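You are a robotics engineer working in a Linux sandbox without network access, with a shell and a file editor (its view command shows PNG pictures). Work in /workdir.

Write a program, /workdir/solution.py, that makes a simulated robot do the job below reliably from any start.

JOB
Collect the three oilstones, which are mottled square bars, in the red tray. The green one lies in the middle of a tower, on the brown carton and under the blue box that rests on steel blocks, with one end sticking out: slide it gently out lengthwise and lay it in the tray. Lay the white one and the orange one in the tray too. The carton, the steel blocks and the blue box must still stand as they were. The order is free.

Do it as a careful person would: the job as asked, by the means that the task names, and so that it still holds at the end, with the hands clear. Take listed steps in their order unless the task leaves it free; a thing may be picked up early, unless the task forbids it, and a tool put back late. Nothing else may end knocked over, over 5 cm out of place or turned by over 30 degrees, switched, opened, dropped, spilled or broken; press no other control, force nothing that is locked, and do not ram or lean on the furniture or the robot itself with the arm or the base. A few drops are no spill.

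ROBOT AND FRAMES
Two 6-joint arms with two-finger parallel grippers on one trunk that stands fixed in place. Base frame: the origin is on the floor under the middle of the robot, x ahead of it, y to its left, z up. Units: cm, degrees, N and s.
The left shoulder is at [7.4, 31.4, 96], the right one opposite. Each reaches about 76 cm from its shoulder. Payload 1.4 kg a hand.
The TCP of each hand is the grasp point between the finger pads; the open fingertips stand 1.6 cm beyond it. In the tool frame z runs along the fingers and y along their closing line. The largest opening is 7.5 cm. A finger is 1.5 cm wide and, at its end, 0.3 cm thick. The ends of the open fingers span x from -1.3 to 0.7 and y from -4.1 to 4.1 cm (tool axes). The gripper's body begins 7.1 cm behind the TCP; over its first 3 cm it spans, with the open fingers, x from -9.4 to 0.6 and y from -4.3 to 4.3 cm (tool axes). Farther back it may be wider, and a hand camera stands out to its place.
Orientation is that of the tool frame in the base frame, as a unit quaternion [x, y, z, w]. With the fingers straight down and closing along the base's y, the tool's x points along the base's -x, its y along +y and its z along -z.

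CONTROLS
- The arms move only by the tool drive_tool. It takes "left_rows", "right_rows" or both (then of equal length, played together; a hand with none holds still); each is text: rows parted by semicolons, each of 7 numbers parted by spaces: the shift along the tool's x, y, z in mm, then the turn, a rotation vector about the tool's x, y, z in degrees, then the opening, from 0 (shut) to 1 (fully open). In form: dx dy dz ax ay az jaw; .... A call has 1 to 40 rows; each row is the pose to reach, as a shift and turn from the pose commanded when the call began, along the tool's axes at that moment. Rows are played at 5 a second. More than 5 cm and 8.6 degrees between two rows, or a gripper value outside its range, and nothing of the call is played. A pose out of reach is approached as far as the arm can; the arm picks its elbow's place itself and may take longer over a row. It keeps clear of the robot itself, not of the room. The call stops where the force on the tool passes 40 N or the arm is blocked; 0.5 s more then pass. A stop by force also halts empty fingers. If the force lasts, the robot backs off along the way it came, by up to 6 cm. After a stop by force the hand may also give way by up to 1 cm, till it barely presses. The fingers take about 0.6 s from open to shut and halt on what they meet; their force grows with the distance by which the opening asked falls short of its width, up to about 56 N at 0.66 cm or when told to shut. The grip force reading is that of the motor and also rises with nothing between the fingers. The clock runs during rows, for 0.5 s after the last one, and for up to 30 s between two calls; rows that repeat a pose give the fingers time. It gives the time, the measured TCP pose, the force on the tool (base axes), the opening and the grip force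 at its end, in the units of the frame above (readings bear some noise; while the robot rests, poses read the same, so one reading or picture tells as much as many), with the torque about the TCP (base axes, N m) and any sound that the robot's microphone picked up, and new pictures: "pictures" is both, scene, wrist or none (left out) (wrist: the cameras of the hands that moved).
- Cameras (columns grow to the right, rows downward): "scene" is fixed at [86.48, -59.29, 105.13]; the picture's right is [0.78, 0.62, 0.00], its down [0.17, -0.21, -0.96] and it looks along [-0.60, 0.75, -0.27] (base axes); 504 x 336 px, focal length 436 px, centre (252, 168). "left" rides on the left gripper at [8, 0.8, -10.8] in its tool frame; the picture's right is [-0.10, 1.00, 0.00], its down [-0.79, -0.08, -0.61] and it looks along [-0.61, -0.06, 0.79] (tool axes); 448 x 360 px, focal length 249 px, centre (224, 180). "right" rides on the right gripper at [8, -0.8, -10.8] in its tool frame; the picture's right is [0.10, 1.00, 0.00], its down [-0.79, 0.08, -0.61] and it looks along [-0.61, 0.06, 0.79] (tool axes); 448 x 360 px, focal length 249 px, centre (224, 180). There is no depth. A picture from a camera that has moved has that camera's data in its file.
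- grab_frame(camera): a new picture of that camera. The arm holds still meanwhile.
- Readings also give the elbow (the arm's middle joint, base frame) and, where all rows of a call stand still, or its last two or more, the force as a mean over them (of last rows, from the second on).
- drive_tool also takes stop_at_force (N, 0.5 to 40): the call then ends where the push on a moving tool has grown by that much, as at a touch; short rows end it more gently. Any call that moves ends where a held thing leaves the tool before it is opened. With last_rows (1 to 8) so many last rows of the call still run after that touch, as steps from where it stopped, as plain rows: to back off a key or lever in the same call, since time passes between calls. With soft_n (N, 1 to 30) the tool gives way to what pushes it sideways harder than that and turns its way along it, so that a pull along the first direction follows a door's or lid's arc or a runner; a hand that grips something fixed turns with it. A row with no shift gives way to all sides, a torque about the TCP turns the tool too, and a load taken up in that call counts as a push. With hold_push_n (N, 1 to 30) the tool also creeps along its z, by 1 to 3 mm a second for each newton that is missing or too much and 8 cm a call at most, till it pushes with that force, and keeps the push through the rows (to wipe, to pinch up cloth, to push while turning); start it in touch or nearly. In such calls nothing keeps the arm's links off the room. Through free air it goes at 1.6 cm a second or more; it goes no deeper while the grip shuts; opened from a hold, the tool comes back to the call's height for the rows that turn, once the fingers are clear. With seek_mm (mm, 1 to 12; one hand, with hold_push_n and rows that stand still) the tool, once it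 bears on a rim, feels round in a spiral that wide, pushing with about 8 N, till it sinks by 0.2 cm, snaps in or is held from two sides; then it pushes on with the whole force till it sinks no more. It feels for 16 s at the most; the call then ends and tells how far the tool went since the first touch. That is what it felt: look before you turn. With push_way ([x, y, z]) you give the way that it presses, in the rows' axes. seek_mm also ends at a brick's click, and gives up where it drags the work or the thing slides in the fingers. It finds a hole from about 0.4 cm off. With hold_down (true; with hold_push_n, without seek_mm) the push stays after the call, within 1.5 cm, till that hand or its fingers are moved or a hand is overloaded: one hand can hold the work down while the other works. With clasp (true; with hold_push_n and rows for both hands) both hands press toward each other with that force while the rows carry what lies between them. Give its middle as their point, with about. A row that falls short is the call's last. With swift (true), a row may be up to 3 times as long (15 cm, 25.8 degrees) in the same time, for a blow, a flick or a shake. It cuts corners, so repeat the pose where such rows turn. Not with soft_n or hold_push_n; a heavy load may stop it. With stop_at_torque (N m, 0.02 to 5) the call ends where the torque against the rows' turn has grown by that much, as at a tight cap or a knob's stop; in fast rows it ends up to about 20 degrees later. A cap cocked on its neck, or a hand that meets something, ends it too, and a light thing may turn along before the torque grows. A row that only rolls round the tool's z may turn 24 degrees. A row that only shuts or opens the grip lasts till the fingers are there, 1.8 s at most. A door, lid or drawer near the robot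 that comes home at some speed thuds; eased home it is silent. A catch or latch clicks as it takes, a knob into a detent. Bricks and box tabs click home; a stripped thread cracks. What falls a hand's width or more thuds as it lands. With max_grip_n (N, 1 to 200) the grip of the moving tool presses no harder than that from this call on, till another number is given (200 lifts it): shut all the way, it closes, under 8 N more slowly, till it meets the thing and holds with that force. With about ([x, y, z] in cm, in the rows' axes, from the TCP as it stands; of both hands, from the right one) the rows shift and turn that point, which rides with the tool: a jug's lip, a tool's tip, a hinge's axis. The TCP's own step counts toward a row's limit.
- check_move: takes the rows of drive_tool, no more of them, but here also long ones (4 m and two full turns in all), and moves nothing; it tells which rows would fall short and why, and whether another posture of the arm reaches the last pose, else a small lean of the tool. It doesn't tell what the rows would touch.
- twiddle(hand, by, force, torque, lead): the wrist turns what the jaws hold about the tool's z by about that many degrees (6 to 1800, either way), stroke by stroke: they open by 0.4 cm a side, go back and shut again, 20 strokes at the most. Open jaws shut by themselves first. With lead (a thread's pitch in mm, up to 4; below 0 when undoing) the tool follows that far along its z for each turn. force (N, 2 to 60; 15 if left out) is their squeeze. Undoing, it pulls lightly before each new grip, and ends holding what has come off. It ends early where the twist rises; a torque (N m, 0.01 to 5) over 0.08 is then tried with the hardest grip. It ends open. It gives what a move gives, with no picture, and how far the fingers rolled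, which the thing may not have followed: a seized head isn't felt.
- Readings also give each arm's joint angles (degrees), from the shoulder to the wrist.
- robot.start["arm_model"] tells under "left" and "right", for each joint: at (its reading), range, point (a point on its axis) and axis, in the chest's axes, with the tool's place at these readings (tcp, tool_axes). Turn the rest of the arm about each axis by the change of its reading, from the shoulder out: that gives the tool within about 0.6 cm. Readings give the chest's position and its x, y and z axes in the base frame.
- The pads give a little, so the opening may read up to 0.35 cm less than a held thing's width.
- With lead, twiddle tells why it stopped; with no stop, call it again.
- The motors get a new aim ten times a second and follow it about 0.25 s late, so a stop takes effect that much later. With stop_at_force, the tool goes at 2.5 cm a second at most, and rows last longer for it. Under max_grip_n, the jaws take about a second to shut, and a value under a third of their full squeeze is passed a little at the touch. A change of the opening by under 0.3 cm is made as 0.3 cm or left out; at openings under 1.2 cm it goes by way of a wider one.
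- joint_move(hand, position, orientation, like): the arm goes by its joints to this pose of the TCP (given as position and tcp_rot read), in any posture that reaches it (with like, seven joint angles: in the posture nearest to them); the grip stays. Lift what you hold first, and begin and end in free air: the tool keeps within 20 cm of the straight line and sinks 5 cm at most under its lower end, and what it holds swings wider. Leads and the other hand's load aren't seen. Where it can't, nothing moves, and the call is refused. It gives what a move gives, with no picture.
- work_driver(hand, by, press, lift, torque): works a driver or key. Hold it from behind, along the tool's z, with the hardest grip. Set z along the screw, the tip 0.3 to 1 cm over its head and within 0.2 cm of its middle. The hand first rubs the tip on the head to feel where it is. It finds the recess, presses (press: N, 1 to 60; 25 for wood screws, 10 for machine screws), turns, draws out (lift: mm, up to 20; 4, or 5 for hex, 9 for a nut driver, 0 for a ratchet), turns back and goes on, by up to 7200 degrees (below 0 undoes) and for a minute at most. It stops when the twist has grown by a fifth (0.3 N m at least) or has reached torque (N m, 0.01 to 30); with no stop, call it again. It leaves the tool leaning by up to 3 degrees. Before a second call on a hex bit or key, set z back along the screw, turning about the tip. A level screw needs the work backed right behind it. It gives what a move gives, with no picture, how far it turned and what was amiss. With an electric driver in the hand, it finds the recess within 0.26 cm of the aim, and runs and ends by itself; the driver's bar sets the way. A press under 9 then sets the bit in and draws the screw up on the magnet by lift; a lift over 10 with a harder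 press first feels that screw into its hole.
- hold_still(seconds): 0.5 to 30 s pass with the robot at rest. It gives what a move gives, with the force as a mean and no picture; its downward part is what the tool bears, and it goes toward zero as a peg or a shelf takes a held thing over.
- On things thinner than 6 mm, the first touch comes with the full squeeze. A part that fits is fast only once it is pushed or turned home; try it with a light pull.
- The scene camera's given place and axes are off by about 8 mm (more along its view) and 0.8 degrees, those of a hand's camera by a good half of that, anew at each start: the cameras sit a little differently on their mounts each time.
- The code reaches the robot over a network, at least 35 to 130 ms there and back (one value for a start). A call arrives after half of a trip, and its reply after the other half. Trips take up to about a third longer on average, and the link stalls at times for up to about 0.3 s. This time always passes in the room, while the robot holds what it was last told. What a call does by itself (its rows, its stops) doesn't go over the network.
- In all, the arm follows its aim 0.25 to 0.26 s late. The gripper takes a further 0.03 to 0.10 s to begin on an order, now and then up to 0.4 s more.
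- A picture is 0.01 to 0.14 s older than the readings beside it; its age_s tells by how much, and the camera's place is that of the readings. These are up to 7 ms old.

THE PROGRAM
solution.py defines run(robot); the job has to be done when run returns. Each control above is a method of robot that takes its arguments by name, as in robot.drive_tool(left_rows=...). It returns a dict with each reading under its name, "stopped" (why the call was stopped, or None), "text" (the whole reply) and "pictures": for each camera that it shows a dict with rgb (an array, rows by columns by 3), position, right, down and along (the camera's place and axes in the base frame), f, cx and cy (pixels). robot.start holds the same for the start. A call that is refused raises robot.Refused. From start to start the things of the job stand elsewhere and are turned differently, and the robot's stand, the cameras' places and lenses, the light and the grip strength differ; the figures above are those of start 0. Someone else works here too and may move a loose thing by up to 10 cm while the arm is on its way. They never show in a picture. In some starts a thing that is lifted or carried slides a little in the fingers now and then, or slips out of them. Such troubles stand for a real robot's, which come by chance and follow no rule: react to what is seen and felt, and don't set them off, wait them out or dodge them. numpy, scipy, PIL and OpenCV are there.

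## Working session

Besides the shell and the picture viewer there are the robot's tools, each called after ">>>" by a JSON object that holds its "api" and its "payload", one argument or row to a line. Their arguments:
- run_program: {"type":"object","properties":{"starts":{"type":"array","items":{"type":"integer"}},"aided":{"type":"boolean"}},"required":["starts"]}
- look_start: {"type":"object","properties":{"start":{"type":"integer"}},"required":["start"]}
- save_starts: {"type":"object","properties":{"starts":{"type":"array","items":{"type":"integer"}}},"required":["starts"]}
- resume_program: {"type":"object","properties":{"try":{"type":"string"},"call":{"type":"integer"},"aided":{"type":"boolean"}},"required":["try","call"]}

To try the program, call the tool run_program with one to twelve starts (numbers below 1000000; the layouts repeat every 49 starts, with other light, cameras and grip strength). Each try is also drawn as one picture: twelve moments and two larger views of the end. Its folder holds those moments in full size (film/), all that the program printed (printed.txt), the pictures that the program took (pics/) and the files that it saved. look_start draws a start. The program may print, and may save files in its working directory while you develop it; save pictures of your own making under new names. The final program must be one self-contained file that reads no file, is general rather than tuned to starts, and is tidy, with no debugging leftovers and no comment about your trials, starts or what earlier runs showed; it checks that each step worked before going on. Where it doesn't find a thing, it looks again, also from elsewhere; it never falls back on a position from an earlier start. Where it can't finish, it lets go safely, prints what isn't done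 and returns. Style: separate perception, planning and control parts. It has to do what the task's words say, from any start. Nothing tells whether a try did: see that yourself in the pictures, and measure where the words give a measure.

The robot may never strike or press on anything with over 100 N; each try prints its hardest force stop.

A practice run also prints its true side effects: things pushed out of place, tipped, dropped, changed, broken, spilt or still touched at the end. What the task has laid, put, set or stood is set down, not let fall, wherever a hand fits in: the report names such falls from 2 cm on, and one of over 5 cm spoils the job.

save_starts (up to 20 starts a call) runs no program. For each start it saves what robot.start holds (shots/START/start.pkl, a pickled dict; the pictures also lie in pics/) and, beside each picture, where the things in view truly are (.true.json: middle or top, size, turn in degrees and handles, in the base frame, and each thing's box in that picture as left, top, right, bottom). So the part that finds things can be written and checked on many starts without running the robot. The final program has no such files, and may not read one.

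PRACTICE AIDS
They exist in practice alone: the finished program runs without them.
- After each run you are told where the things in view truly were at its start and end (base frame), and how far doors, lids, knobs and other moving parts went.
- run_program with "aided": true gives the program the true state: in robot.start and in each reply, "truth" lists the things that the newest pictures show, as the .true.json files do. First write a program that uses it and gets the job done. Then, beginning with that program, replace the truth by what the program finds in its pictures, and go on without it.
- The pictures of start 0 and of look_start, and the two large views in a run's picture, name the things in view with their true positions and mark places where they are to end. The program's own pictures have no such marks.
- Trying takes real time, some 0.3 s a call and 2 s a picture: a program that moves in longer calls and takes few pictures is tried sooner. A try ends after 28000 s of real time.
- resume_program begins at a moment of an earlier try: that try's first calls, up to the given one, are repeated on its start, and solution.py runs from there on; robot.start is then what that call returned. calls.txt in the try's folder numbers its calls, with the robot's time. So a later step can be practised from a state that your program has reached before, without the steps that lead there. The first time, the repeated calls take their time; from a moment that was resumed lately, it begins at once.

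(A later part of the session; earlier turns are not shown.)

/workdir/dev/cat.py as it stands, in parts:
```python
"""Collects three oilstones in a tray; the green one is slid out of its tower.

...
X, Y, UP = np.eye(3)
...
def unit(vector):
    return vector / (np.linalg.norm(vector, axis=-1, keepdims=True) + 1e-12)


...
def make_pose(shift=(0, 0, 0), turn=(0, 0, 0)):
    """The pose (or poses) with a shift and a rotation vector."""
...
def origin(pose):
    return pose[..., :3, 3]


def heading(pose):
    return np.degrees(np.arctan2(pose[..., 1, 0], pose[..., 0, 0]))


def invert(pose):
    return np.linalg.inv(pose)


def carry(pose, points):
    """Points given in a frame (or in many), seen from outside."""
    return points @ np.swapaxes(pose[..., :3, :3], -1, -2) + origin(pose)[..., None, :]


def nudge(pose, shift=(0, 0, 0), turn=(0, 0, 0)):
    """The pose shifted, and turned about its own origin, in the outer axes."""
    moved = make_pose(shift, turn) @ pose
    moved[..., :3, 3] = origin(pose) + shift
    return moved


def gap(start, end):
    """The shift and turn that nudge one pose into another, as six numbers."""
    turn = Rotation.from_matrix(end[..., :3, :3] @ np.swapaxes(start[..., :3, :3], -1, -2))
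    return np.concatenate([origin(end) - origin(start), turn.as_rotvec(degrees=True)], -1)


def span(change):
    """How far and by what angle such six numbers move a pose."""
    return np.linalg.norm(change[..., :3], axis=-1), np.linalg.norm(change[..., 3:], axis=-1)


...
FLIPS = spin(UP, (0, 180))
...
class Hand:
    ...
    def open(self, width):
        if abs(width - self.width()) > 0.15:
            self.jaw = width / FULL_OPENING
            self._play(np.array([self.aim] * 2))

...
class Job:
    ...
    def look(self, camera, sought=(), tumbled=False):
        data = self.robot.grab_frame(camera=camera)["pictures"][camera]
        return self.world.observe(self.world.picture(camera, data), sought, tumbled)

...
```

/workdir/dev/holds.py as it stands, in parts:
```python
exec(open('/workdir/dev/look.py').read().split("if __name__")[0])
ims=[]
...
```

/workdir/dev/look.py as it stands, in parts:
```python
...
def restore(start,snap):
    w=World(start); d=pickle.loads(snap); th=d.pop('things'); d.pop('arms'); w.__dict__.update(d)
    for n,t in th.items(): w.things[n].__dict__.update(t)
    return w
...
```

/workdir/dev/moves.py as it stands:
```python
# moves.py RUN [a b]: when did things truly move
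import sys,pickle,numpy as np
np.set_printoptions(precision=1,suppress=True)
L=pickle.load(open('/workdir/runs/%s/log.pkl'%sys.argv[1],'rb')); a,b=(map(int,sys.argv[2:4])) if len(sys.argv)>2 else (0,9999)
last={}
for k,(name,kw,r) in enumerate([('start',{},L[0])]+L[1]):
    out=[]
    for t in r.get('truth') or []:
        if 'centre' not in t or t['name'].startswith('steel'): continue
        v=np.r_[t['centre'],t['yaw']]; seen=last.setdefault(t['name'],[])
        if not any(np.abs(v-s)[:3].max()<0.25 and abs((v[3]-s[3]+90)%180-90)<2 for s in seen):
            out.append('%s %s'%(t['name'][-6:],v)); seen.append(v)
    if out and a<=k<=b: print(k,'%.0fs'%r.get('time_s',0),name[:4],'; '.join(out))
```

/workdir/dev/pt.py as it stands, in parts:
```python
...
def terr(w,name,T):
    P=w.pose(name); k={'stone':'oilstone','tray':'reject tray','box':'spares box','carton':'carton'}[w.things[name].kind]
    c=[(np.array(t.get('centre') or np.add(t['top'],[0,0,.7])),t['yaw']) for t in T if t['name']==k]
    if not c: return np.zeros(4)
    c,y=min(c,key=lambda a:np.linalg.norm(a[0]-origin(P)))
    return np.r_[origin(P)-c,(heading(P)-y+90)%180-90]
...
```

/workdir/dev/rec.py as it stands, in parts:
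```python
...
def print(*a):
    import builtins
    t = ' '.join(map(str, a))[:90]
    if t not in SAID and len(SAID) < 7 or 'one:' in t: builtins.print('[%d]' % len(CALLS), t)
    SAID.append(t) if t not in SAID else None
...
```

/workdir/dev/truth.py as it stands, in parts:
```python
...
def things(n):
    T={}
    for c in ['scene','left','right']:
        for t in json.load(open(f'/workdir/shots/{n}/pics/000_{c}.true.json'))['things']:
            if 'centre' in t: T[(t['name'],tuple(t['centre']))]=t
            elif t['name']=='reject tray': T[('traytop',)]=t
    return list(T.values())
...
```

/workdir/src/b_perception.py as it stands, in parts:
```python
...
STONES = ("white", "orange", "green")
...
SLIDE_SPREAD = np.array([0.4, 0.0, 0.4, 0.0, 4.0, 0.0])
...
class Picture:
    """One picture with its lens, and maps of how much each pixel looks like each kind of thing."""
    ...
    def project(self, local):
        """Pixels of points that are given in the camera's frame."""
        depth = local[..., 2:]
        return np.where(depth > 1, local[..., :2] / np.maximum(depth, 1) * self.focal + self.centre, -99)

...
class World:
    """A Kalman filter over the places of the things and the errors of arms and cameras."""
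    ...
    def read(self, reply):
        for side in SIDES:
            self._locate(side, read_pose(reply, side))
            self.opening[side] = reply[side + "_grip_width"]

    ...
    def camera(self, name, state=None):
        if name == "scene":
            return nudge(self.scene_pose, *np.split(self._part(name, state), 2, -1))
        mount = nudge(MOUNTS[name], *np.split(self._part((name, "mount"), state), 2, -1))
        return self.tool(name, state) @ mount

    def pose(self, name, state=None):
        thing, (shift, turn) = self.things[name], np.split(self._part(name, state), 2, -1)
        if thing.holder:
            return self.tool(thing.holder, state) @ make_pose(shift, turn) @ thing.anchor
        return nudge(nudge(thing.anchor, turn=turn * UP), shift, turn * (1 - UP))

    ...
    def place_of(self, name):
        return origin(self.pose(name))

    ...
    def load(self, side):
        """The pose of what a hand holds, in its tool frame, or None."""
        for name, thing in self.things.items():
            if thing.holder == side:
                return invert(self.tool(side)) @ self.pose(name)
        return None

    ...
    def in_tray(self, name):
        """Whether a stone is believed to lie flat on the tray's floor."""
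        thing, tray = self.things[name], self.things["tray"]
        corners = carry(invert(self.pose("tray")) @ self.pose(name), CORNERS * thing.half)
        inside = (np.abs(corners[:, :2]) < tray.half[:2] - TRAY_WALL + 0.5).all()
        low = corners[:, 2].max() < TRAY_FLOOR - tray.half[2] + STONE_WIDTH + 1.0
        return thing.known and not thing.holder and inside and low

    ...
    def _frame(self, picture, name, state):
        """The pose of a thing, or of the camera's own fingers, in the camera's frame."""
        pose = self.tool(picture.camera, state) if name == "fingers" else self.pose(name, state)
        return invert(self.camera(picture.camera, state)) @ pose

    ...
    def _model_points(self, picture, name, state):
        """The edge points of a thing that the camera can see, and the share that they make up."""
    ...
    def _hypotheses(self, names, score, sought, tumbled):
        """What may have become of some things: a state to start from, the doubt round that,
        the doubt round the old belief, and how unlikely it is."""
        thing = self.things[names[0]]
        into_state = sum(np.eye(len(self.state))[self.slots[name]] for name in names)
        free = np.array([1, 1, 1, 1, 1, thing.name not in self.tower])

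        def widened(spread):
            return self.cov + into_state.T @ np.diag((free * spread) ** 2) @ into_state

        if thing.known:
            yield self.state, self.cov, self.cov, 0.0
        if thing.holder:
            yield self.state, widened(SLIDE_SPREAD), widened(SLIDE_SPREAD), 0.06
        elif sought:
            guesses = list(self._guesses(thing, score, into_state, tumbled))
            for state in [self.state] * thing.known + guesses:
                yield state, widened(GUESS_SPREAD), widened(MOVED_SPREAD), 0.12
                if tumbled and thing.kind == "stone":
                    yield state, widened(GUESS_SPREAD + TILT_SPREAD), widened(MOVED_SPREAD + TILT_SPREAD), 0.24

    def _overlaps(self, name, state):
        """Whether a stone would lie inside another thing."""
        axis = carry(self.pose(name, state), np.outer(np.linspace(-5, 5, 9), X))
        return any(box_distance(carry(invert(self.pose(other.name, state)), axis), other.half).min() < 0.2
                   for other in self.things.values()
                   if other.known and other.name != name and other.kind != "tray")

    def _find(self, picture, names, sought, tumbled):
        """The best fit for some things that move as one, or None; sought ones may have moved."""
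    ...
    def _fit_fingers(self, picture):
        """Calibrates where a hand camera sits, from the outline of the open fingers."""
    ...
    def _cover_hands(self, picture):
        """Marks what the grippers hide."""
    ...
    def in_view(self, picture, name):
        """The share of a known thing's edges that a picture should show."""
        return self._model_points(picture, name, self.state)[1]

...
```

```bash
cd /workdir; dev/n 013_start10 46 215 150 | grep -v settle | head -90; python3 dev/moves.py 013_start10 46 461 | head -40
```

```text
48: LOOK#13 r 1s t d0.2/0.2; w d0.1/0.6 | t 0.68/0.60/0.6/1 w 0.91/0.44/0.9/1
48: PICK orange L s5 t49 g30 cost 15.3
52: LOOK#14 l 2s t d1.1/1.2; w d1.2/1.2; o d0.9/1.1 | t 0.63/0.39/0.4/13 w 0.79/0.12/0.8/7 o 0.71/0.22/1.0/3
54: LOOK#15 l 1s t d0.2/0.3; w d0.2/0.3; o d0.2/0.3 | t 0.56/0.44/0.3/2 w 0.92/0.07/0.4/0 o 0.80/0.11/0.9/1
57: LOOK#16 l 1s o d10.2/18.4 | o+ 0.76/0.52/1.0/6
57: SETBACK the orange stone is not where it was
58: PICK orange R s0 t-14 r11 cost 23.0
61: LOOK#17 r 2s w d0.2/0.2; o d10.6/18.7 | w 0.64/0.42/0.2/1 o+ 0.79/0.73/0.8/3
61: SETBACK the orange stone is not where it was
61: PICK orange L s5 t49 g16 cost 15.4
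64: LOOK#18 l 2s t d0.5/0.6; w d0.5/0.6; o d0.5/0.6 | t 0.86/0.38/0.3/5 w 0.93/0.15/0.3/1 o 0.66/0.46/1.0/3
66: LOOK#19 l 1s t d0.1/0.2; o d0.2/0.3 | t 0.74/0.00/0.2/1 o 0.76/0.33/1.0/2
70: LOOK#20 l 1s o d5.1/22.5 | o+ 0.60/0.68/0.7/1
70: SETBACK the orange stone is not where it was
71: PICK orange L s5 t49 r-11 o6 cost 17.1
75: LOOK#21 l 2s t d0.4/0.2; w d0.4/0.2; o d7.2/15.4 | t 0.78/0.24/0.4/4 w 0.86/0.12/0.7/0 o+ 0.52/0.56/0.6/2
75: SETBACK the orange stone is not where it was
75: PICK orange L s5 t49 r-11 g16 cost 17.8
78: LOOK#22 l 1s | !o 0.36/0.52/1.0/0
78: SETBACK the orange stone is not to be seen
81: LOOK#23 r 2s t d0.6/0.7; w d0.6/0.7; o d5.3/7.3 | t 0.71/0.71/0.5/4 w 0.93/0.71/0.9/2 o+ 0.71/0.55/1.0/1
81: PICK orange L s5 t49 g30 cost 15.9
85: LOOK#24 l 2s t d0.2/0.2; w d0.2/0.2; o d0.2/0.4 | t 0.84/0.33/0.4/1 w 0.81/0.19/0.7/0 o 0.69/0.29/1.0/2
88: LOOK#25 l 1s t d0.1/0.3; w d0.1/0.3; o d0.1/0.3 | t 0.60/0.44/0.3/0 w 0.87/0.17/0.3/1 o 0.77/0.10/0.9/1
92: LOOK#26 l 1s o d6.2/37.1 | o+ 0.57/0.65/0.7/2
92: SETBACK the orange stone is not where it was
93: PICK orange L s5 t49 cost 12.8
95: LOOK#27 l 1s t d0.4/0.3; w d0.4/0.3; o d10.1/30.8 | t 0.73/0.42/0.4/5 w 0.83/0.16/0.7/0 o+ 0.55/0.44/0.6/4
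95: SETBACK the orange stone is not where it was
95: PICK orange L s5 t49 r-20 o6 cost 19.1
98: LOOK#28 l 1s o d5.1/6.2 | o+ 0.72/0.55/1.0/1
98: SETBACK the orange stone is not where it was
98: PICK orange L s5 t49 g30 cost 15.6
101: LOOK#29 l 2s t d0.3/0.4; w d0.3/0.4; o d0.5/0.5 | t 0.82/0.36/0.4/3 w 0.88/0.18/0.5/0 o 0.71/0.20/1.0/8
103: LOOK#30 l 1s t d0.2/0.1; w d0.2/0.1; o d0.2/0.2 | t 0.45/0.36/0.3/0 w 0.82/0.16/0.3/3 o 0.76/0.11/0.9/1
106: LOOK#31 l 2s o d5.9/36.5 | o+ 0.53/0.64/0.7/2
106: SETBACK the orange stone is not where it was
107: PICK orange L s5 t49 cost 12.7
109: LOOK#32 l 1s t d0.3/0.2; w d0.3/0.2; o d9.0/30.7 | t 0.77/0.39/0.4/2 w 0.85/0.12/0.7/0 o+ 0.61/0.39/0.7/3
109: SETBACK the orange stone is not where it was
109: PICK orange L s5 t49 r-11 g16 cost 17.3
111: LOOK#33 l 2s | !o 0.44/0.52/1.0/6
113: LOOK#34 l 2s o d0.3/0.7 | o 0.59/0.29/1.0/5
119: LOOK#35 l 2s o d7.2/7.0 | o+ 0.64/0.44/1.0/3
119: SETBACK the orange stone is not where it was
120: PICK orange R s0 t-0 r11 cost 22.8
123: LOOK#36 r 1s t d0.8/1.0; o d12.1/12.4 | t 0.61/0.54/0.3/11 o+ 0.72/0.76/1.0/4
123: SETBACK the orange stone is not where it was
123: PICK orange L s5 t49 g30 cost 15.5
126: LOOK#37 l 1s t d0.2/0.3; w d0.2/0.3; o d0.4/0.5 | t 0.83/0.31/0.4/1 w 0.82/0.20/0.7/0 o 0.69/0.29/1.0/3
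128: LOOK#38 l 2s t d0.1/0.3; w d0.1/0.3; o d0.1/0.3 | t 0.63/0.40/0.3/0 w 0.91/0.10/0.3/0 o 0.79/0.10/0.9/1
131: LOOK#39 l 1s o d5.8/36.9 | o+ 0.54/0.65/0.7/2
131: SETBACK the orange stone is not where it was
132: PICK orange L s5 t49 cost 13.2
134: LOOK#40 l 2s t d0.3/0.2; w d0.4/0.2; o d12.3/24.6 | t 0.80/0.34/0.4/4 w 0.80/0.13/0.8/1 o+ 0.56/0.59/0.6/5
134: SETBACK the orange stone is not where it was
134: PICK orange R s0 t-0 r11 cost 22.6
137: LOOK#41 r 1s t d0.7/0.7; w d0.6/0.7; o d9.2/12.0 | t 0.56/0.48/0.4/8 w 0.95/0.46/0.3/1 o+ 0.76/0.78/1.0/2
137: SETBACK the orange stone is not where it was
137: PICK orange L s5 t49 g30 cost 15.5
141: LOOK#42 l 1s t d0.1/0.3; w d0.1/0.3; o d0.1/0.6 | t 0.82/0.32/0.4/1 w 0.80/0.19/0.7/0 o 0.69/0.29/1.0/2
144: LOOK#43 l 1s t d0.2/0.2; w d0.2/0.2; o d0.2/0.2 | t 0.56/0.43/0.3/1 w 0.87/0.10/0.3/1 o 0.79/0.11/0.9/1
148: LOOK#44 l 1s o d6.1/20.0 | o+ 0.79/0.40/0.7/2
148: SETBACK the orange stone is not where it was
149: PICK orange L s5 t49 r-11 cost 16.1
151: LOOK#45 l 1s | !o+ 0.40/0.45/1.0/0
154: LOOK#46 l 1s | !o+ 0.47/0.38/1.0/0
160: LOOK#47 l 2s o d0.9/0.3 | o 0.51/0.22/1.0/24
166: SHUT 2.52
168: LOOK#48 l 1s o* d0.2/0.9 | o 0.51/0.16/0.4/1
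168: PLACES orange (True, ([ -1. , 0. , 0.55, -0. , 0. , -105. ])) cost 5.6
171: LOOK#49 l 1s t d0.7/0.6; w d0.7/0.6; o* d0.5/3.7 | t 0.67/0.43/0.6/14 w 0.52/0.29/0.9/2 o+ 0.61/-0.02/0.4/1
177: SETBACK the orange stone did not get to its place
179: LOOK#50 l 1s t d0.4/0.5; w d0.4/0.5; o* d0.2/1.4 | t 0.60/0.46/0.5/8 w 0.65/0.25/0.7/2 o+ 0.49/-0.22/0.4/0
179: PLACES orange (True, ([ 1. , 0. , 0.55, -0. , -0. , -105. ])) cost 3.4
182: LOOK#51 l 1s t d0.1/0.2; o* d0.0/0.1 | t 0.56/0.41/0.6/3 !w 0.38/0.21/0.9/1 o 0.53/-0.13/0.4/0
186: SETBACK the orange stone did not get to its place
188: LOOK#52 l 1s t d0.1/0.1; w d0.1/0.1 | t 0.63/0.41/0.5/1 w 0.61/0.25/0.8/1 !o+ 0.22/-0.10/0.7/1
188: PLACES orange (True, ([ 1. , -0. , 0.55, -0. , -0. , -105. ])) cost 3.3
190: LOOK#53 l 1s t d0.0/0.1; w d0.0/0.1 | t 0.66/0.40/0.6/1 w 0.47/0.22/0.9/0 !o+ 0.19/0.01/0.5/5
195: SETBACK the orange stone did not get to its place
197: LOOK#54 l 1s t d0.2/0.2; w d0.2/0.2 | t 0.62/0.45/0.5/1 w 0.60/0.24/0.8/1 !o+ 0.24/-0.08/0.6/3
197: PLACES orange (True, ([ -1. , -0. , 0.55, 0. , 0. , -90. ])) cost 4.6
201: LOOK#55 l 1s t d0.2/0.2; w d0.2/0.2; o* d1.2/4.1 | t 0.54/0.47/0.6/2 w 0.68/0.28/0.9/2 o+ 0.50/-0.03/0.3/6
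201: SETBACK the place for the orange stone has changed
202: LOOK#56 l 1s t d0.0/0.1; w d0.0/0.0; o* d0.0/0.0 | t 0.55/0.48/0.6/1 w 0.66/0.28/0.9/0 o 0.51/-0.03/0.3/0
202: PLACES orange (True, ([ -0. , 0. , 0.55, -0. , 0. , -105. ])) cost 5.6
205: LOOK#57 l 1s t d0.1/0.2; o* d0.0/0.0 | t 0.66/0.39/0.7/1 !w 0.41/0.24/0.9/0 o 0.53/-0.03/0.3/0
209: SETBACK the orange stone did not get to its place
211: LOOK#58 l 1s t d0.3/0.3; w d0.3/0.3; o* d0.5/1.5 | t 0.62/0.52/0.6/6 w 0.66/0.21/0.8/3 o+ 0.54/-0.02/0.3/1
163 344s driv lstone [ 55.8 -15.9  72.2  86. ]
164 350s driv lstone [ 55.4 -16.1  72.2  88. ]
165 351s driv lstone [ 54.8 -16.5  72.3 106. ]
167 354s driv lstone [ 54.5 -16.9  77.3 108. ]
169 358s driv lstone [ 67.1   0.8  79.2 160. ]
170 358s driv lstone [ 66.6   1.1  77.4 160. ]
172 360s driv lstone [ 66.7   1.5  77.1 160. ]
173 361s driv lstone [ 66.9   1.4  78.1 160. ]
174 363s driv lstone [ 68.   1.  75. 162.]
178 368s driv lstone [ 68.1   0.8  80.3 161. ]
180 369s driv lstone [ 67.3   0.   78.9 162. ]
181 370s driv lstone [ 66.5  -0.1  77.9 162. ]
183 373s driv lstone [ 67.5  -0.6  74.7 162. ]
187 378s driv lstone [ 67.6  -0.7  79.4 162. ]
189 379s driv lstone [ 66.6  -0.2  78.4 161. ]
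198 390s driv lstone [ 66.5   0.3  77.7 176. ]
199 390s driv lstone [ 66.6   0.   78.6 177. ]
200 391s driv lstone [ 66.5   0.1  78.3 176. ]
203 394s driv lstone [ 66.9   0.5  77.9 162. ]
204 395s driv lstone [ 66.6   0.5  77.4 161. ]
206 398s driv lstone [ 67.7  -0.1  74.4 162. ]
208 400s driv lstone [ 68.   -0.2  74.4 161. ]
210 403s driv lstone [ 67.9   0.   79.2 162. ]
214 408s driv lstone [ 67.7   1.1  74.4 159. ]
216 409s driv lstone [ 68.2   0.9  74.4 159. ]
218 412s driv lstone [ 67.7   1.2  78.5 159. ]
219 413s driv lstone [ 68.3   0.8  80.2 159. ]
222 416s driv lstone [ 66.3   0.7  77.2 159. ]
224 417s driv lstone [ 64.7   0.9  75.  158. ]
225 418s driv lstone [ 64.9   0.1  76.3 157. ]
226 420s driv lstone [ 66.7  -0.3  74.4 157. ]
227 421s driv lstone [ 67.2  -0.4  74.2 157. ]
230 424s driv lstone [ 66.9  -0.5  76.6 157. ]
232 427s driv lstone [ 66.7   5.7  77.5 162. ]
234 428s driv lstone [ 67.    5.6  77.4 161. ]
235 429s driv lstone [ 66.3   6.1  76.3 162. ]
236 432s driv lstone [ 68.1   5.3  74.3 162. ]
237 433s driv lstone [ 68.4   5.2  74.2 162. ]
240 436s driv lstone [ 68.7   5.1  79.7 162. ]
242 439s driv lstone [ 66.2   2.3  77.5 173. ]
```

```bash
cd /workdir && cat dev/look.py; export OMP_NUM_THREADS=1 OPENBLAS_NUM_THREADS=1; python3 dev/look.py 013_start10 14 15 16 17 20 21 26 47 48
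```

```text
# usage: look.py RUN k k k : redo these looks from their recorded belief with the present code, and draw them
exec(open('/workdir/dev/pt.py').read())
import os
def load(run):
    return pickle.load(open('/workdir/runs/%s/log.pkl'%run,'rb'))
def restore(start,snap):
    w=World(start); d=pickle.loads(snap); th=d.pop('things'); d.pop('arms'); w.__dict__.update(d)
    for n,t in th.items(): w.things[n].__dict__.update(t)
    return w
def redo(L,k):
    start,CALLS,SNAPS=L[:3]; c,snap,cam,sought,a,kw=SNAPS[k]; w=restore(start,snap); d=CALLS[c-1][2]['pictures'][cam]
    pic=Picture(cam,d); LOG.clear(); ref=lambda: w.camera('scene') if cam=='scene' else w.tool(cam)
    before={n:invert(ref())@w.pose(n) for n in w.things}
    f=w.observe(pic,sought,*a,**kw); T=CALLS[c-1][2].get('truth')
    txt='; '.join('%s%s d%.1f/%.1f'%(n[0],'*' if w.things[n].holder else '',*span(gap(before[n],invert(ref())@w.pose(n))))+(' e(%.1f %.1f %.1f %.0f)'%tuple(terr(w,n,T)) if T else '') for n in ('box','tray','white','orange','green') if n in f)
    return w,pic,d,txt
if __name__=='__main__':
    ims=[]
    for a in sys.argv[1:]:
        if '_' in a: L=load(a); continue
        w,pic,d,txt=redo(L,int(a)); print(a,txt,'|',' '.join(LOG)); ims.append(draw(w,pic,d['rgb'],a))
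    mont(ims,min(4,len(ims)),'/workdir/dev/v.png')
14 t d1.1/1.2 e(1.0 1.0 -0.3 -0); w d1.2/1.2 e(1.1 0.8 -0.2 -0); o d0.9/1.1 e(0.9 0.6 -0.2 1) | t 0.63/0.39/0.4/13 w 0.79/0.12/0.8/7 o 0.71/0.22/1.0/3
15 t d0.2/0.3 e(1.0 1.0 -0.3 -0); w d0.2/0.3 e(1.1 0.7 -0.2 -0); o d0.2/0.3 e(1.0 0.6 -0.2 1) | t 0.56/0.44/0.3/2 w 0.92/0.07/0.4/0 o 0.80/0.11/0.9/1
16 o d10.2/18.4 e(3.7 -9.3 -0.2 19) | o+ 0.76/0.52/1.0/6
17 w d0.2/0.2 e(1.1 0.7 -0.2 -0); o d10.6/18.7 e(0.6 0.9 -0.2 1) | w 0.64/0.42/0.2/1 o+ 0.79/0.73/0.8/3
20 o d5.1/22.5 e(5.8 0.9 -0.2 23) | o+ 0.60/0.68/0.7/1
21 t d0.4/0.2 e(1.0 0.9 -0.3 -0); w d0.4/0.2 e(1.1 0.6 -0.2 -0); o d7.2/15.4 e(1.3 -4.7 -0.2 8) | t 0.78/0.24/0.4/4 w 0.86/0.12/0.7/0 o+ 0.52/0.56/0.6/2
26 o d6.2/37.1 e(5.4 5.0 -0.3 38) | o+ 0.57/0.65/0.7/2
47 o d0.9/0.3 e(1.0 -5.7 -0.3 20) | o 0.51/0.22/1.0/24
48 o* d0.2/0.9 e(3.2 -4.5 0.3 2) | o 0.51/0.16/0.4/1
```

View /workdir/dev/v.png

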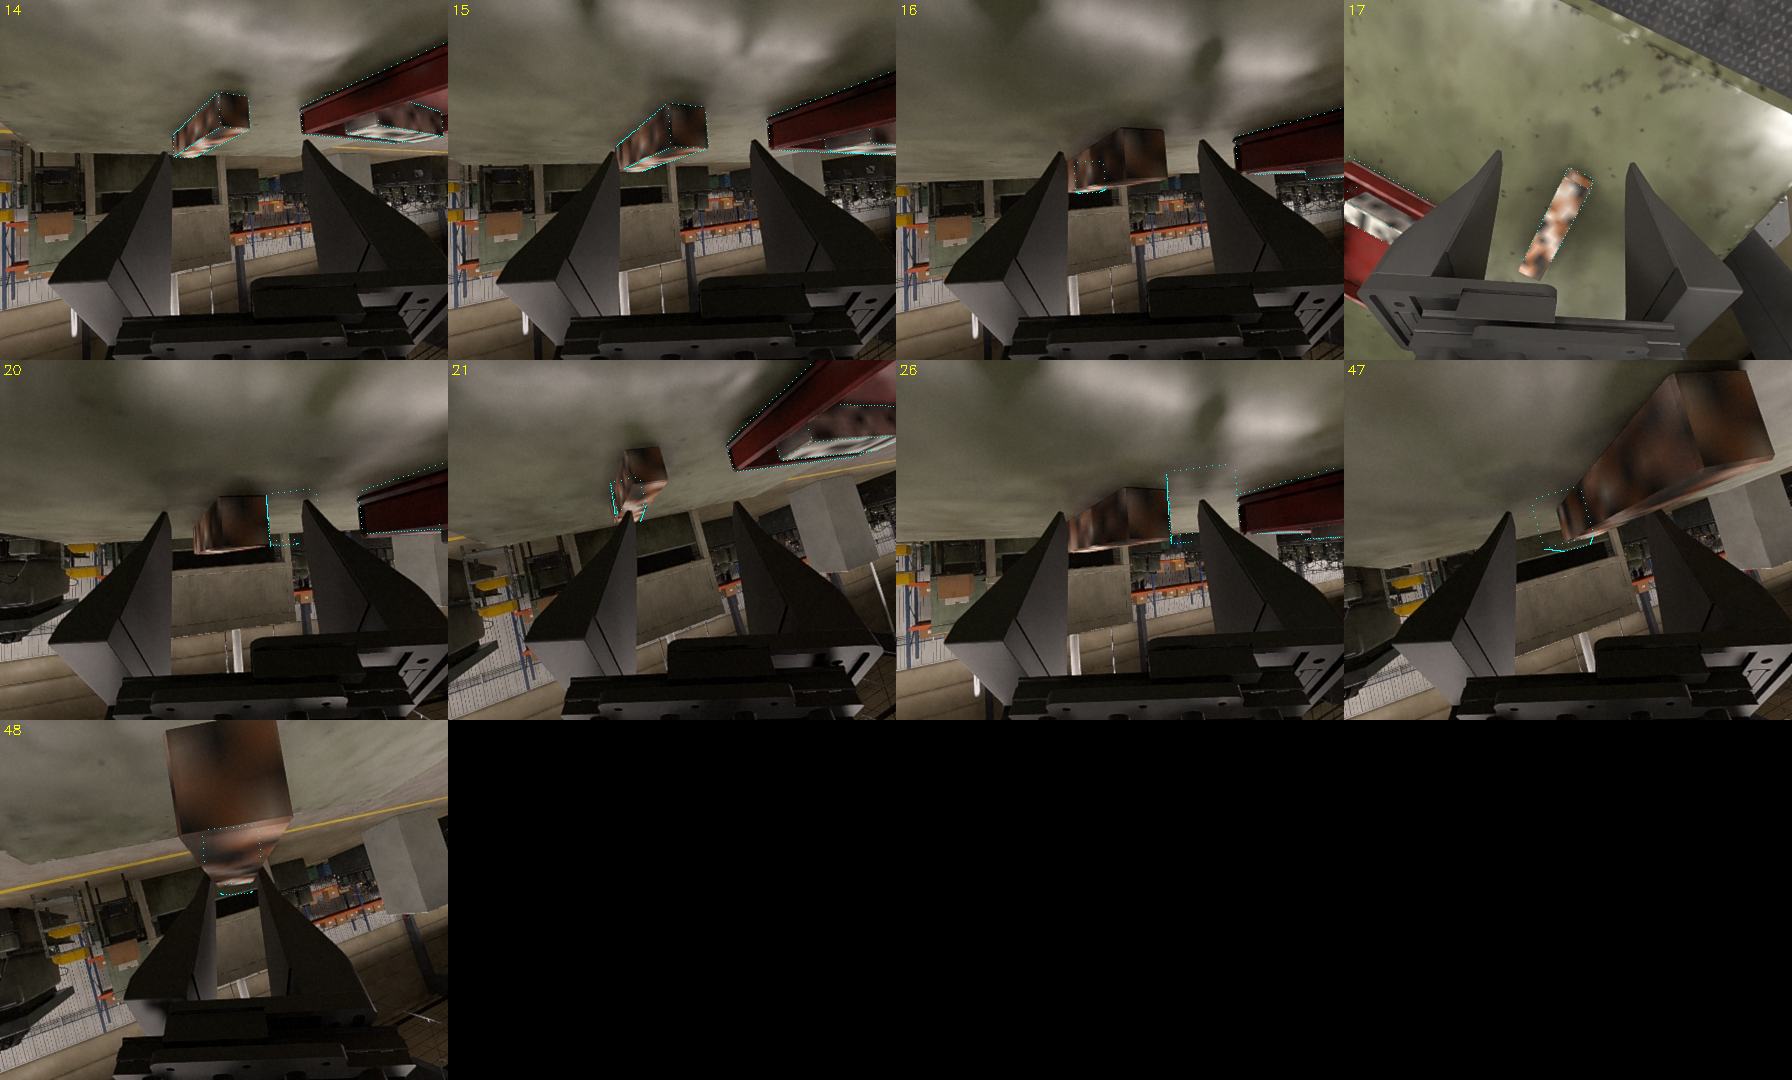

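```bash
cd /workdir && cat > dev/hyp.py <<'E'
# hyp.py TAG RUN.. : dumps all hypothesis fits for sought/held stones, with the belief as recorded and displaced
exec(open('/workdir/dev/look.py').read().split("if __name__")[0])
import copy
rng=np.random.default_rng(0); OUT=[]
def case(w,pic,name,T,tag,tumbled,sought=True):
    FITS.clear(); w._find(pic,[name],sought,tumbled); rows=[]; cam=origin(w.camera(pic.camera))
    for f in FITS:
        P=w.pose(name,f.state); C=w.camera(pic.camera,f.state); d=span(gap(REF,invert(C)@P@FLIPS)); k=np.argmin(d[1])
        model=w._model_points(pic,name,f.state)[0]; px=pic.project(carry(w._frame(pic,name,f.state),model[0])) if len(model[0]) else np.zeros((0,2))
        length=sum(np.linalg.norm(np.ptp(px[(model[2]==e)&model[3]],axis=0)) for e in np.unique(model[2][model[3]]))
        ray=unit(cam-origin(P))
        rows.append(dict(match=f.match,contrast=f.contrast,seen=f.seen,surprise=f.surprise,penalty=f.penalty,length=length,dist=d[0][k],ang=d[1][k],elev=np.degrees(np.arcsin(ray[2])),endon=abs(ray@P[:3,0]),inside=bool(f.penalty and w._overlaps(name,f.state)),range=np.linalg.norm(cam-origin(P)),**getattr(f,'extra',{})))
    OUT.append((tag,rows))
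for run in sys.argv[2:]:
    L=load(run); start,CALLS,SNAPS=L[:3]; gauge=np.zeros(3)
    for k,(c,snap,cam,sought,a,kw) in enumerate(SNAPS):
        if cam=='scene' or k<7 or k>60: continue
        w=restore(start,snap); w.bench_traced=44; d=CALLS[c-1][2]['pictures'][cam]; T=CALLS[c-1][2].get('truth'); tumbled=bool(a and a[0])
        names=[n for n in STONES if w.things[n].known and n not in w.tower and (n in sought or w.things[n].holder==cam)]
        if not names or len(sought)>2: continue
        pic=Picture(cam,d)
        if w.opening[cam]>4: w._fit_fingers(pic)
        w._cover_hands(pic)
        for g in (w.tower,['tray']):
            if max(w.in_view(pic,n) for n in g)>0.2:
                f=World._find(w,pic,g,False,False)
                if f: w.state,w.cov=f.state,f.cov
        name=names[0]; held=bool(w.things[name].holder); st=[t for t in T if t['name']=='oilstone']
        if not st: continue
        e=terr(w,'tray',T)
        if np.any(e): gauge=e[:3]
        t=min(st,key=lambda t:np.linalg.norm(np.add(t['centre'],gauge)-w.place_of(name)))
        P=w.pose(name); true=nudge(P,np.add(t['centre'],gauge)-origin(P),((t['yaw']-heading(P)+90)%180-90)*UP)
        off=span(gap(P,true)); good=off[0]<2.2 and off[1]<9
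        REF=invert(w.camera(cam))@(P if good else true)
        case(w,pic,name,T,(run,k,name,held,'stay' if good else 'moved',tumbled),tumbled)
        if not good or w.in_tray(name): continue
        for v in range(1 if held else 2):
            w2=copy.deepcopy(w); th=w2.things[name]
            if held: th.anchor=th.anchor@make_pose(X*rng.uniform(3,7)*rng.choice([-1,1]))
            else:
                ang=rng.uniform(0,2*np.pi) if v else np.radians(heading(P)+rng.choice([0,180])+rng.normal()*8); r=rng.uniform(5,10)
                th.anchor=nudge(th.anchor,[r*np.cos(ang),r*np.sin(ang),0],rng.normal()*(10 if v else 3)*UP)
            case(w2,pic,name,T,(run,k,name,held,'fake',tumbled),tumbled)
pickle.dump(OUT,open('/tmp/hyp%s.pkl'%sys.argv[1],'wb'))
E
cat > dev/hyp.sh <<'E'
#!/bin/bash
cd /workdir; export OMP_NUM_THREADS=1 OPENBLAS_NUM_THREADS=1
A=$(echo $@ | tr ' ' '\n' | awk 'NR%2'); B=$(echo $@ | tr ' ' '\n' | awk 'NR%2==0')
python3 dev/hyp.py a $A 2>&1 | tail -5 & python3 dev/hyp.py b $B 2>&1 | tail -5; wait
E
chmod +x dev/hyp.sh; sed -n 425,440p src/b_perception.py
python3 - <<'E'
p='/workdir/src/b_perception.py'; s=open(p).read()
s=s.replace('''            yield self.state, widened(SLIDE_SPREAD), widened(SLIDE_SPREAD), 0.06
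''','''            yield self.state, widened(SLIDE_SPREAD), widened(SLIDE_SPREAD), 0.06
            along = np.r_[thing.anchor[:3, 0], 0, 0, 0] @ into_state
            for shift in (-7.5, -5, -2.5, 2.5, 5, 7.5):
                near = widened(SLIDE_SPREAD) + np.outer(along, along)
                yield self.state + shift * along, near, near + 16 * np.outer(along, along), 0.18
''')
open(p,'w').write(s)
E
time dev/hyp.sh $(ls runs | grep -E '^01[23]')
```

```text
        near = strength * np.exp(-0.5 * (across / width) ** 2)
        votes = near * strength * sharpness / (sharpness.max(1, keepdims=True) + 1e-6)
        return slopes, votes @ across / (votes.sum(1) + 1e-9), near.max(1)

    def _capture(self, picture, names, score, state, cov):
        """Searches round a state, as far as the doubt allows, for the best fit to the picture."""
        slopes = {name: self._frame_slopes(picture, name, state) for name in names}
        root = np.linalg.cholesky(slopes[names[-1]] @ cov @ slopes[names[-1]].T + 1e-12 * np.eye(6))
        basis = np.linalg.solve(root, slopes[names[-1]] @ cov)
        levers, tables = [], []
        for name in names:
            model = self._model_points(picture, name, state)[0]
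            if len(model[0]):
                found = self._profiles(picture, name, self._frame(picture, name, state), model, CAPTURE)
                levers.append(found[0] @ slopes[name] @ basis.T)
                tables.append(found[1])
real	8m44.992s
user	17m2.836s
sys	0m1.567s
```

```bash
cd /workdir && cat > dev/hyp_eval.py <<'E'
import pickle,numpy as np,collections,sys
D=sum((pickle.load(open('/tmp/hyp%s.pkl'%t,'rb')) for t in 'ab'),[])
class R(dict): __getattr__=dict.__getitem__
D=[(t,[R(r) for r in rows]) for t,rows in D]
right=lambda r,held:(r.dist<(1.2 if held else 2.2)) and r.ang<10
def old(rows,held):
    def conv(f):
        if not f.penalty or held: return f.seen>.2 and f.match>.45 and f.surprise<40
        return f.seen>.4 and f.match>.5 and f.contrast>.35 and not f.inside
    return max([f for f in rows if conv(f)],key=lambda f:(f.match-.35+f.contrast)*np.sqrt(f.seen)-f.surprise/200-f.penalty,default=None)
def evaluate(rule,show=(),only=None):
    C=collections.defaultdict(collections.Counter)
    for t,rows in D:
        held=t[3]
        if only is not None and held!=only: continue
        f=rule(rows,held); res='none' if f is None else 'right' if right(f,held) else 'wrongstay' if f.penalty<.1 else 'wrongmove'
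        C[('held' if held else 'lying',t[4])][res]+=1
        if (t[4],res) in show:
            b=max([r for r in rows if right(r,held)],key=lambda r:r.match,default=None); s=lambda r:r and 'p%.2f m%.2f c%.2f s%.1f u%.0f L%.0f d%.1f/%.0f el%.0f eo%.1f'%(r.penalty,r.match,r.contrast,r.seen,r.surprise,r.length,r.dist,r.ang,r.elev,r.endon)
            print(t[0][2:3]+'_'+t[0][9:],t[1],t[2][0],t[4],res,'|',s(f),'| best right',s(b))
    for k in sorted(C): print(k,dict(C[k]))
if __name__=='__main__': evaluate(old,[('stay','wrongmove'),('moved','wrongmove'),('moved','wrongstay'),('fake','wrongstay')],False)
E
python3 dev/hyp_eval.py
```

```text
2_22 9 w fake wrongstay | p0.00 m0.60 c0.56 s0.9 u11 L243 d5.3/2 el7 eo1.0 | best right p0.12 m0.69 c0.20 s1.0 u8 L193 d1.9/6 el5 eo1.0
2_22 14 o fake wrongstay | p0.00 m0.53 c0.58 s1.0 u4 L123 d5.4/2 el15 eo1.0 | best right None
2_22 15 o fake wrongstay | p0.00 m0.60 c0.41 s1.0 u2 L115 d6.1/0 el9 eo1.0 | best right None
3_10 10 w fake wrongstay | p0.00 m0.65 c-0.04 s1.0 u2 L106 d6.1/2 el4 eo1.0 | best right None
3_10 16 o stay wrongmove | p0.12 m0.76 c0.52 s1.0 u6 L92 d10.2/18 el4 eo1.0 | best right p0.00 m0.88 c-0.05 s0.8 u3 L213 d0.2/0 el7 eo0.9
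3_10 18 o fake wrongstay | p0.00 m0.46 c0.59 s1.0 u1 L103 d8.4/6 el12 eo1.0 | best right p0.12 m0.65 c0.46 s1.0 u2 L171 d0.4/1 el16 eo0.9
3_10 20 o stay wrongmove | p0.12 m0.60 c0.68 s0.7 u1 L110 d5.1/22 el5 eo1.0 | best right p0.12 m0.88 c-0.05 s1.0 u6 L192 d0.5/2 el6 eo1.0
3_10 21 o moved wrongmove | p0.12 m0.50 c0.55 s0.6 u2 L85 d7.1/6 el13 eo1.0 | best right p0.12 m0.66 c0.32 s0.8 u2 L166 d0.3/2 el16 eo0.9
3_10 26 o stay wrongmove | p0.12 m0.57 c0.65 s0.7 u2 L181 d6.2/37 el7 eo1.0 | best right p0.12 m0.87 c-0.05 s0.8 u2 L218 d0.3/0 el6 eo0.9
3_10 27 o moved wrongmove | p0.12 m0.54 c0.46 s0.6 u4 L96 d6.1/7 el11 eo1.0 | best right None
3_10 31 o stay wrongmove | p0.12 m0.53 c0.64 s0.7 u2 L178 d5.9/37 el6 eo1.0 | best right p0.12 m0.90 c-0.00 s0.8 u2 L212 d0.2/1 el6 eo0.9
3_10 32 o moved wrongmove | p0.12 m0.62 c0.40 s0.7 u3 L109 d4.9/7 el12 eo0.9 | best right None
3_10 34 o moved wrongstay | p0.00 m0.59 c0.29 s1.0 u5 L201 d4.9/6 el12 eo1.0 | best right None
3_10 35 o moved wrongmove | p0.12 m0.64 c0.44 s1.0 u3 L113 d12.1/13 el6 eo1.0 | best right None
3_10 38 o fake wrongstay | p0.00 m0.48 c0.29 s0.7 u1 L108 d5.9/2 el9 eo1.0 | best right None
3_10 39 o stay wrongmove | p0.12 m0.54 c0.65 s0.7 u2 L149 d5.8/37 el6 eo1.0 | best right p0.12 m0.90 c0.02 s0.8 u2 L209 d0.2/0 el6 eo0.9
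3_10 40 o moved wrongmove | p0.12 m0.57 c0.59 s0.6 u5 L69 d9.2/14 el11 eo1.0 | best right None
3_10 44 o stay wrongmove | p0.12 m0.79 c0.40 s0.7 u2 L53 d6.1/20 el4 eo1.0 | best right p0.00 m0.90 c0.03 s0.8 u2 L207 d0.1/0 el6 eo0.9
3_10 47 o moved wrongstay | p0.00 m0.51 c0.22 s1.0 u24 L166 d7.0/21 el8 eo1.0 | best right None
3_45 13 w fake wrongstay | p0.00 m0.46 c0.63 s0.9 u3 L372 d6.1/3 el8 eo1.0 | best right None
2_26 7 w moved wrongmove | p0.12 m0.57 c0.52 s1.0 u4 L268 d3.7/3 el21 eo0.9 | best right p0.12 m0.25 c0.45 s0.9 u5 L324 d0.9/2 el25 eo0.8
2_26 20 o fake wrongstay | p0.00 m0.57 c0.41 s1.0 u11 L266 d5.1/2 el10 eo1.0 | best right None
2_26 24 o fake wrongstay | p0.00 m0.62 c0.44 s1.0 u1 L123 d6.1/4 el5 eo1.0 | best right p0.12 m0.61 c0.43 s1.0 u2 L172 d0.0/10 el6 eo1.0
2_44 18 o moved wrongmove | p0.12 m0.55 c0.61 s1.0 u0 L330 d2.3/1 el45 eo0.7 | best right p0.12 m0.61 c0.57 s0.9 u0 L296 d1.2/1 el47 eo0.7
3_13 31 g fake wrongstay | p0.00 m0.75 c0.38 s1.0 u6 L102 d6.7/3 el5 eo1.0 | best right None
3_26 9 w fake wrongstay | p0.00 m0.65 c0.08 s1.0 u9 L109 d6.3/1 el5 eo1.0 | best right None
3_26 19 o fake wrongstay | p0.00 m0.47 c-0.02 s0.6 u1 L127 d5.7/1 el8 eo0.9 | best right None
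3_7 49 g moved wrongmove | p0.12 m0.52 c0.37 s0.6 u7 L63 d18.4/46 el43 eo0.4 | best right None
3_7 50 g moved wrongmove | p0.12 m0.72 c0.45 s1.0 u6 L88 d20.1/4 el17 eo1.0 | best right None
3_7 51 g moved wrongstay | p0.00 m0.59 c0.09 s1.0 u1 L103 d20.0/1 el34 eo0.8 | best right None
3_7 52 g moved wrongstay | p0.00 m0.52 c0.04 s1.0 u0 L103 d20.0/1 el36 eo0.8 | best right None
3_7 54 g moved wrongstay | p0.00 m0.50 c0.13 s1.0 u0 L112 d20.2/1 el38 eo0.7 | best right None
3_7 59 g moved wrongstay | p0.00 m0.45 c-0.00 s1.0 u1 L112 d17.4/35 el37 eo0.8 | best right None
('lying', 'fake') {'right': 243, 'wrongstay': 12, 'none': 64, 'wrongmove': 51}
('lying', 'moved') {'right': 19, 'wrongmove': 9, 'none': 13, 'wrongstay': 6}
('lying', 'stay') {'right': 222, 'wrongmove': 6}
```

```bash
cd /workdir && python3 - <<'E'
exec(open('dev/hyp_eval.py').read().split("if __name__")[0])
evaluate(old,[('stay','wrongmove'),('stay','wrongstay'),('stay','none'),('moved','wrongstay')],True)
for held in (False,True):
    m=[(max([r.match for r in rows if r.penalty<.1],default=0),t[4]) for t,rows in D if t[3]==held and not (t[0]=='013_start7' and t[1]>40)]
    print(held,'stay match pct',np.percentile([a for a,b in m if b=='stay'],[1,5,10,25,50,75]).round(2),'not stay',np.percentile([a for a,b in m if b!='stay'],[50,75,90,95,99,100]).round(2))
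E
```

```text
2_0 26 g stay none | None | best right p0.00 m0.00 c0.00 s0.0 u0 L0 d0.0/0 el72 eo0.3
2_22 18 o stay wrongmove | p0.18 m0.67 c0.25 s0.5 u13 L73 d6.0/3 el1 eo1.0 | best right p0.06 m0.88 c-0.31 s0.3 u0 L68 d0.2/2 el6 eo1.0
3_10 49 o moved wrongstay | p0.06 m0.57 c-0.02 s0.4 u1 L119 d5.1/4 el9 eo1.0 | best right p0.18 m0.46 c0.17 s0.3 u3 L247 d1.0/4 el10 eo1.0
3_10 59 o moved wrongstay | p0.00 m0.62 c-0.08 s0.3 u0 L79 d5.8/2 el4 eo1.0 | best right p0.18 m0.76 c-0.25 s0.2 u2 L295 d1.2/2 el6 eo1.0
3_16 23 g stay none | None | best right p0.00 m0.00 c0.01 s0.0 u0 L0 d0.0/0 el75 eo0.2
2_26 16 w stay none | None | best right p0.06 m0.98 c0.12 s0.1 u0 L22 d0.1/0 el6 eo1.0
2_44 16 w stay wrongmove | p0.18 m0.98 c0.52 s0.3 u1 L25 d3.4/1 el6 eo1.0 | best right p0.18 m0.98 c0.45 s0.2 u0 L22 d0.3/0 el7 eo1.0
2_6 30 g stay none | None | best right p0.00 m0.00 c0.00 s0.0 u0 L0 d0.0/0 el80 eo0.2
3_26 14 w stay wrongmove | p0.18 m0.90 c0.00 s0.3 u2 L47 d3.6/1 el5 eo1.0 | best right p0.18 m0.91 c0.00 s0.1 u0 L28 d0.2/1 el6 eo1.0
3_26 15 w stay none | None | best right p0.06 m0.90 c0.00 s0.1 u0 L42 d0.3/1 el4 eo1.0
3_7 12 w stay wrongmove | p0.18 m0.55 c0.54 s0.6 u3 L125 d4.2/1 el3 eo1.0 | best right p0.18 m0.91 c0.19 s0.3 u0 L63 d0.3/3 el4 eo1.0
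('held', 'fake') {'right': 101, 'none': 5, 'wrongstay': 34, 'wrongmove': 18}
('held', 'moved') {'wrongmove': 9, 'wrongstay': 2, 'right': 2}
('held', 'stay') {'right': 149, 'none': 5, 'wrongmove': 4}
False stay match pct [0.49 0.57 0.6  0.68 0.76 0.83] not stay [0.2  0.33 0.44 0.53 0.65 0.75]
True stay match pct [0.   0.62 0.67 0.75 0.84 0.89] not stay [0.49 0.6  0.7  0.74 0.82 0.92]
```

```bash
cd /workdir && cat > dev/hyp_fit.py <<'E'
exec(open('/workdir/dev/hyp_eval.py').read().split("if __name__")[0])
D=[(t,r) for t,r in D if not (t[0]=='013_start7' and t[1]>40)]
def make(p):
    def rule(rows,held):
        best,top=None,-9
        for f in rows:
            steep=min(max((f.elev-p['e0'])/p['e1'],0),1)
            if held: ok=f.length>p['L'] and f.match>(p['ms'] if f.penalty<.1 else p['mm']) and f.surprise<40
            elif not f.penalty: ok=f.seen>.2 and f.match>p['ms']+p['mg']*(1-steep) and f.surprise<40
            else: ok=f.seen>.4 and f.match>p['mm']+p['mg2']*(1-steep) and f.contrast>p['c1']*steep and not f.inside
            if not ok: continue
            m=(f.match-p['m0']+p['wc']*(1 if held else steep)*f.contrast)*f.seen**p['a']*(f.length/150)**p['b']-f.surprise/200-f.penalty*p['kp']
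            if m>top: best,top=f,m
        return best
    return rule
COST={('stay','wrongmove'):4,('stay','none'):1,('moved','wrongstay'):3,('moved','wrongmove'):1.5,('moved','none'):.5,('fake','wrongstay'):1.5,('fake','wrongmove'):.6,('fake','none'):.25,('stay','wrongstay'):1}
def loss(p,held):
    rule=make(p); s=0
    for t,rows in D:
        if t[3]!=held: continue
        f=rule(rows,held); res='none' if f is None else 'right' if right(f,held) else 'wrongstay' if f.penalty<.1 else 'wrongmove'
        s+=COST.get((t[4],res),0)*(0.2 if held and res=='none' else 1)
    return s
if __name__=='__main__':
  rng=np.random.default_rng(1)
  for held in (False,True):
    p=dict(e0=8,e1=15,L=10,ms=.45,mg=.1,mm=.5,mg2=.15,c1=.35,m0=.35,wc=1,a=.5,b=.3,kp=1); sd=dict(e0=3,e1=5,L=10,ms=.03,mg=.04,mm=.03,mg2=.04,c1=.05,m0=.05,wc=.2,a=.15,b=.15,kp=.25); L=loss(p,held); print('start',L)
    for it in range(2500):
        q={k:max(v+sd[k]*rng.normal()*(rng.random()<.3),1e-3) for k,v in p.items()}; l=loss(q,held)
        if l<=L+.2*(it<2000): p,L=q,l
    print(L,{k:round(v,2) for k,v in p.items()}); evaluate(make(p),only=held)
E
python3 dev/hyp_fit.py
```

```text
start 72.74999999999999
44.850000000000016 {'e0': 5.37, 'e1': 18.79, 'L': 0.0, 'ms': 0.43, 'mg': 0.28, 'mm': 0.48, 'mg2': 0.14, 'c1': 0.31, 'm0': 0.45, 'wc': 0.0, 'a': 0.97, 'b': 0.68, 'kp': 0.0}
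('lying', 'fake') {'right': 247, 'wrongmove': 16, 'none': 107}
('lying', 'moved') {'right': 21, 'none': 8, 'wrongmove': 3}
('lying', 'stay') {'right': 228}
start 90.19999999999999
16.05 {'e0': 8.54, 'e1': 70.9, 'L': 0.0, 'ms': 0.57, 'mg': 0.65, 'mm': 0.64, 'mg2': 0.26, 'c1': 0.72, 'm0': 0.35, 'wc': 0.0, 'a': 0.16, 'b': 0.18, 'kp': 0.33}
('held', 'fake') {'right': 131, 'none': 15, 'wrongstay': 3, 'wrongmove': 9}
('held', 'moved') {'none': 4, 'right': 9}
('held', 'stay') {'right': 152, 'none': 5, 'wrongmove': 1}
```

```bash
cd /workdir && python3 - <<'E'
exec(open('dev/hyp_fit.py').read().split("if __name__")[0])
def make(p):
    def rule(rows,held):
        best,top=None,-9
        for f in rows:
            steep=min(max((f.elev-5)/20,0),1); moved=f.penalty>.1
            ok=f.match>p['base']+p['mv']*moved+p['g']*(1-steep) and f.surprise<40
            if held: ok=ok and f.seen>p['hs']
            else: ok=ok and f.seen>(.4 if moved else .2) and (not moved or (f.contrast>p['c']*steep and not f.inside))
            if not ok: continue
            m=(f.match-p['m0']+p['wc']*steep*f.contrast*(not held))*np.sqrt(f.seen**p['a']*f.length/150)-f.surprise/200-f.penalty*p['kp']
            if m>top: best,top=f,m
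        return best
    return rule
p=dict(base=.45,mv=.05,g=.2,hs=.05,c=.33,m0=.42,wc=0,a=1,kp=.4)
print(loss(p,False),loss(p,True))
for k,vs in dict(base=(.42,.48,.52),mv=(0,.1,.15),g=(.1,.15,.25),hs=(0,.1,.2),c=(.25,.4),m0=(.3,.36,.48),wc=(.2,.5,1),a=(0,.5,2),kp=(0,.2,.7,1)).items():
    print(k,[(v,round(loss(p|{k:v},False)),round(loss(p|{k:v},True))) for v in vs])
evaluate(make(p),[('stay','wrongmove'),('fake','wrongstay')])
E
```

```text
Traceback (most recent call last):
  File "<stdin>", line 1, in <module>
  File "<string>", line 1
    exec(open('/workdir/dev/hyp_eval.py').read().split("
                                                       ^
SyntaxError: unterminated string literal (detected at line 1)
```

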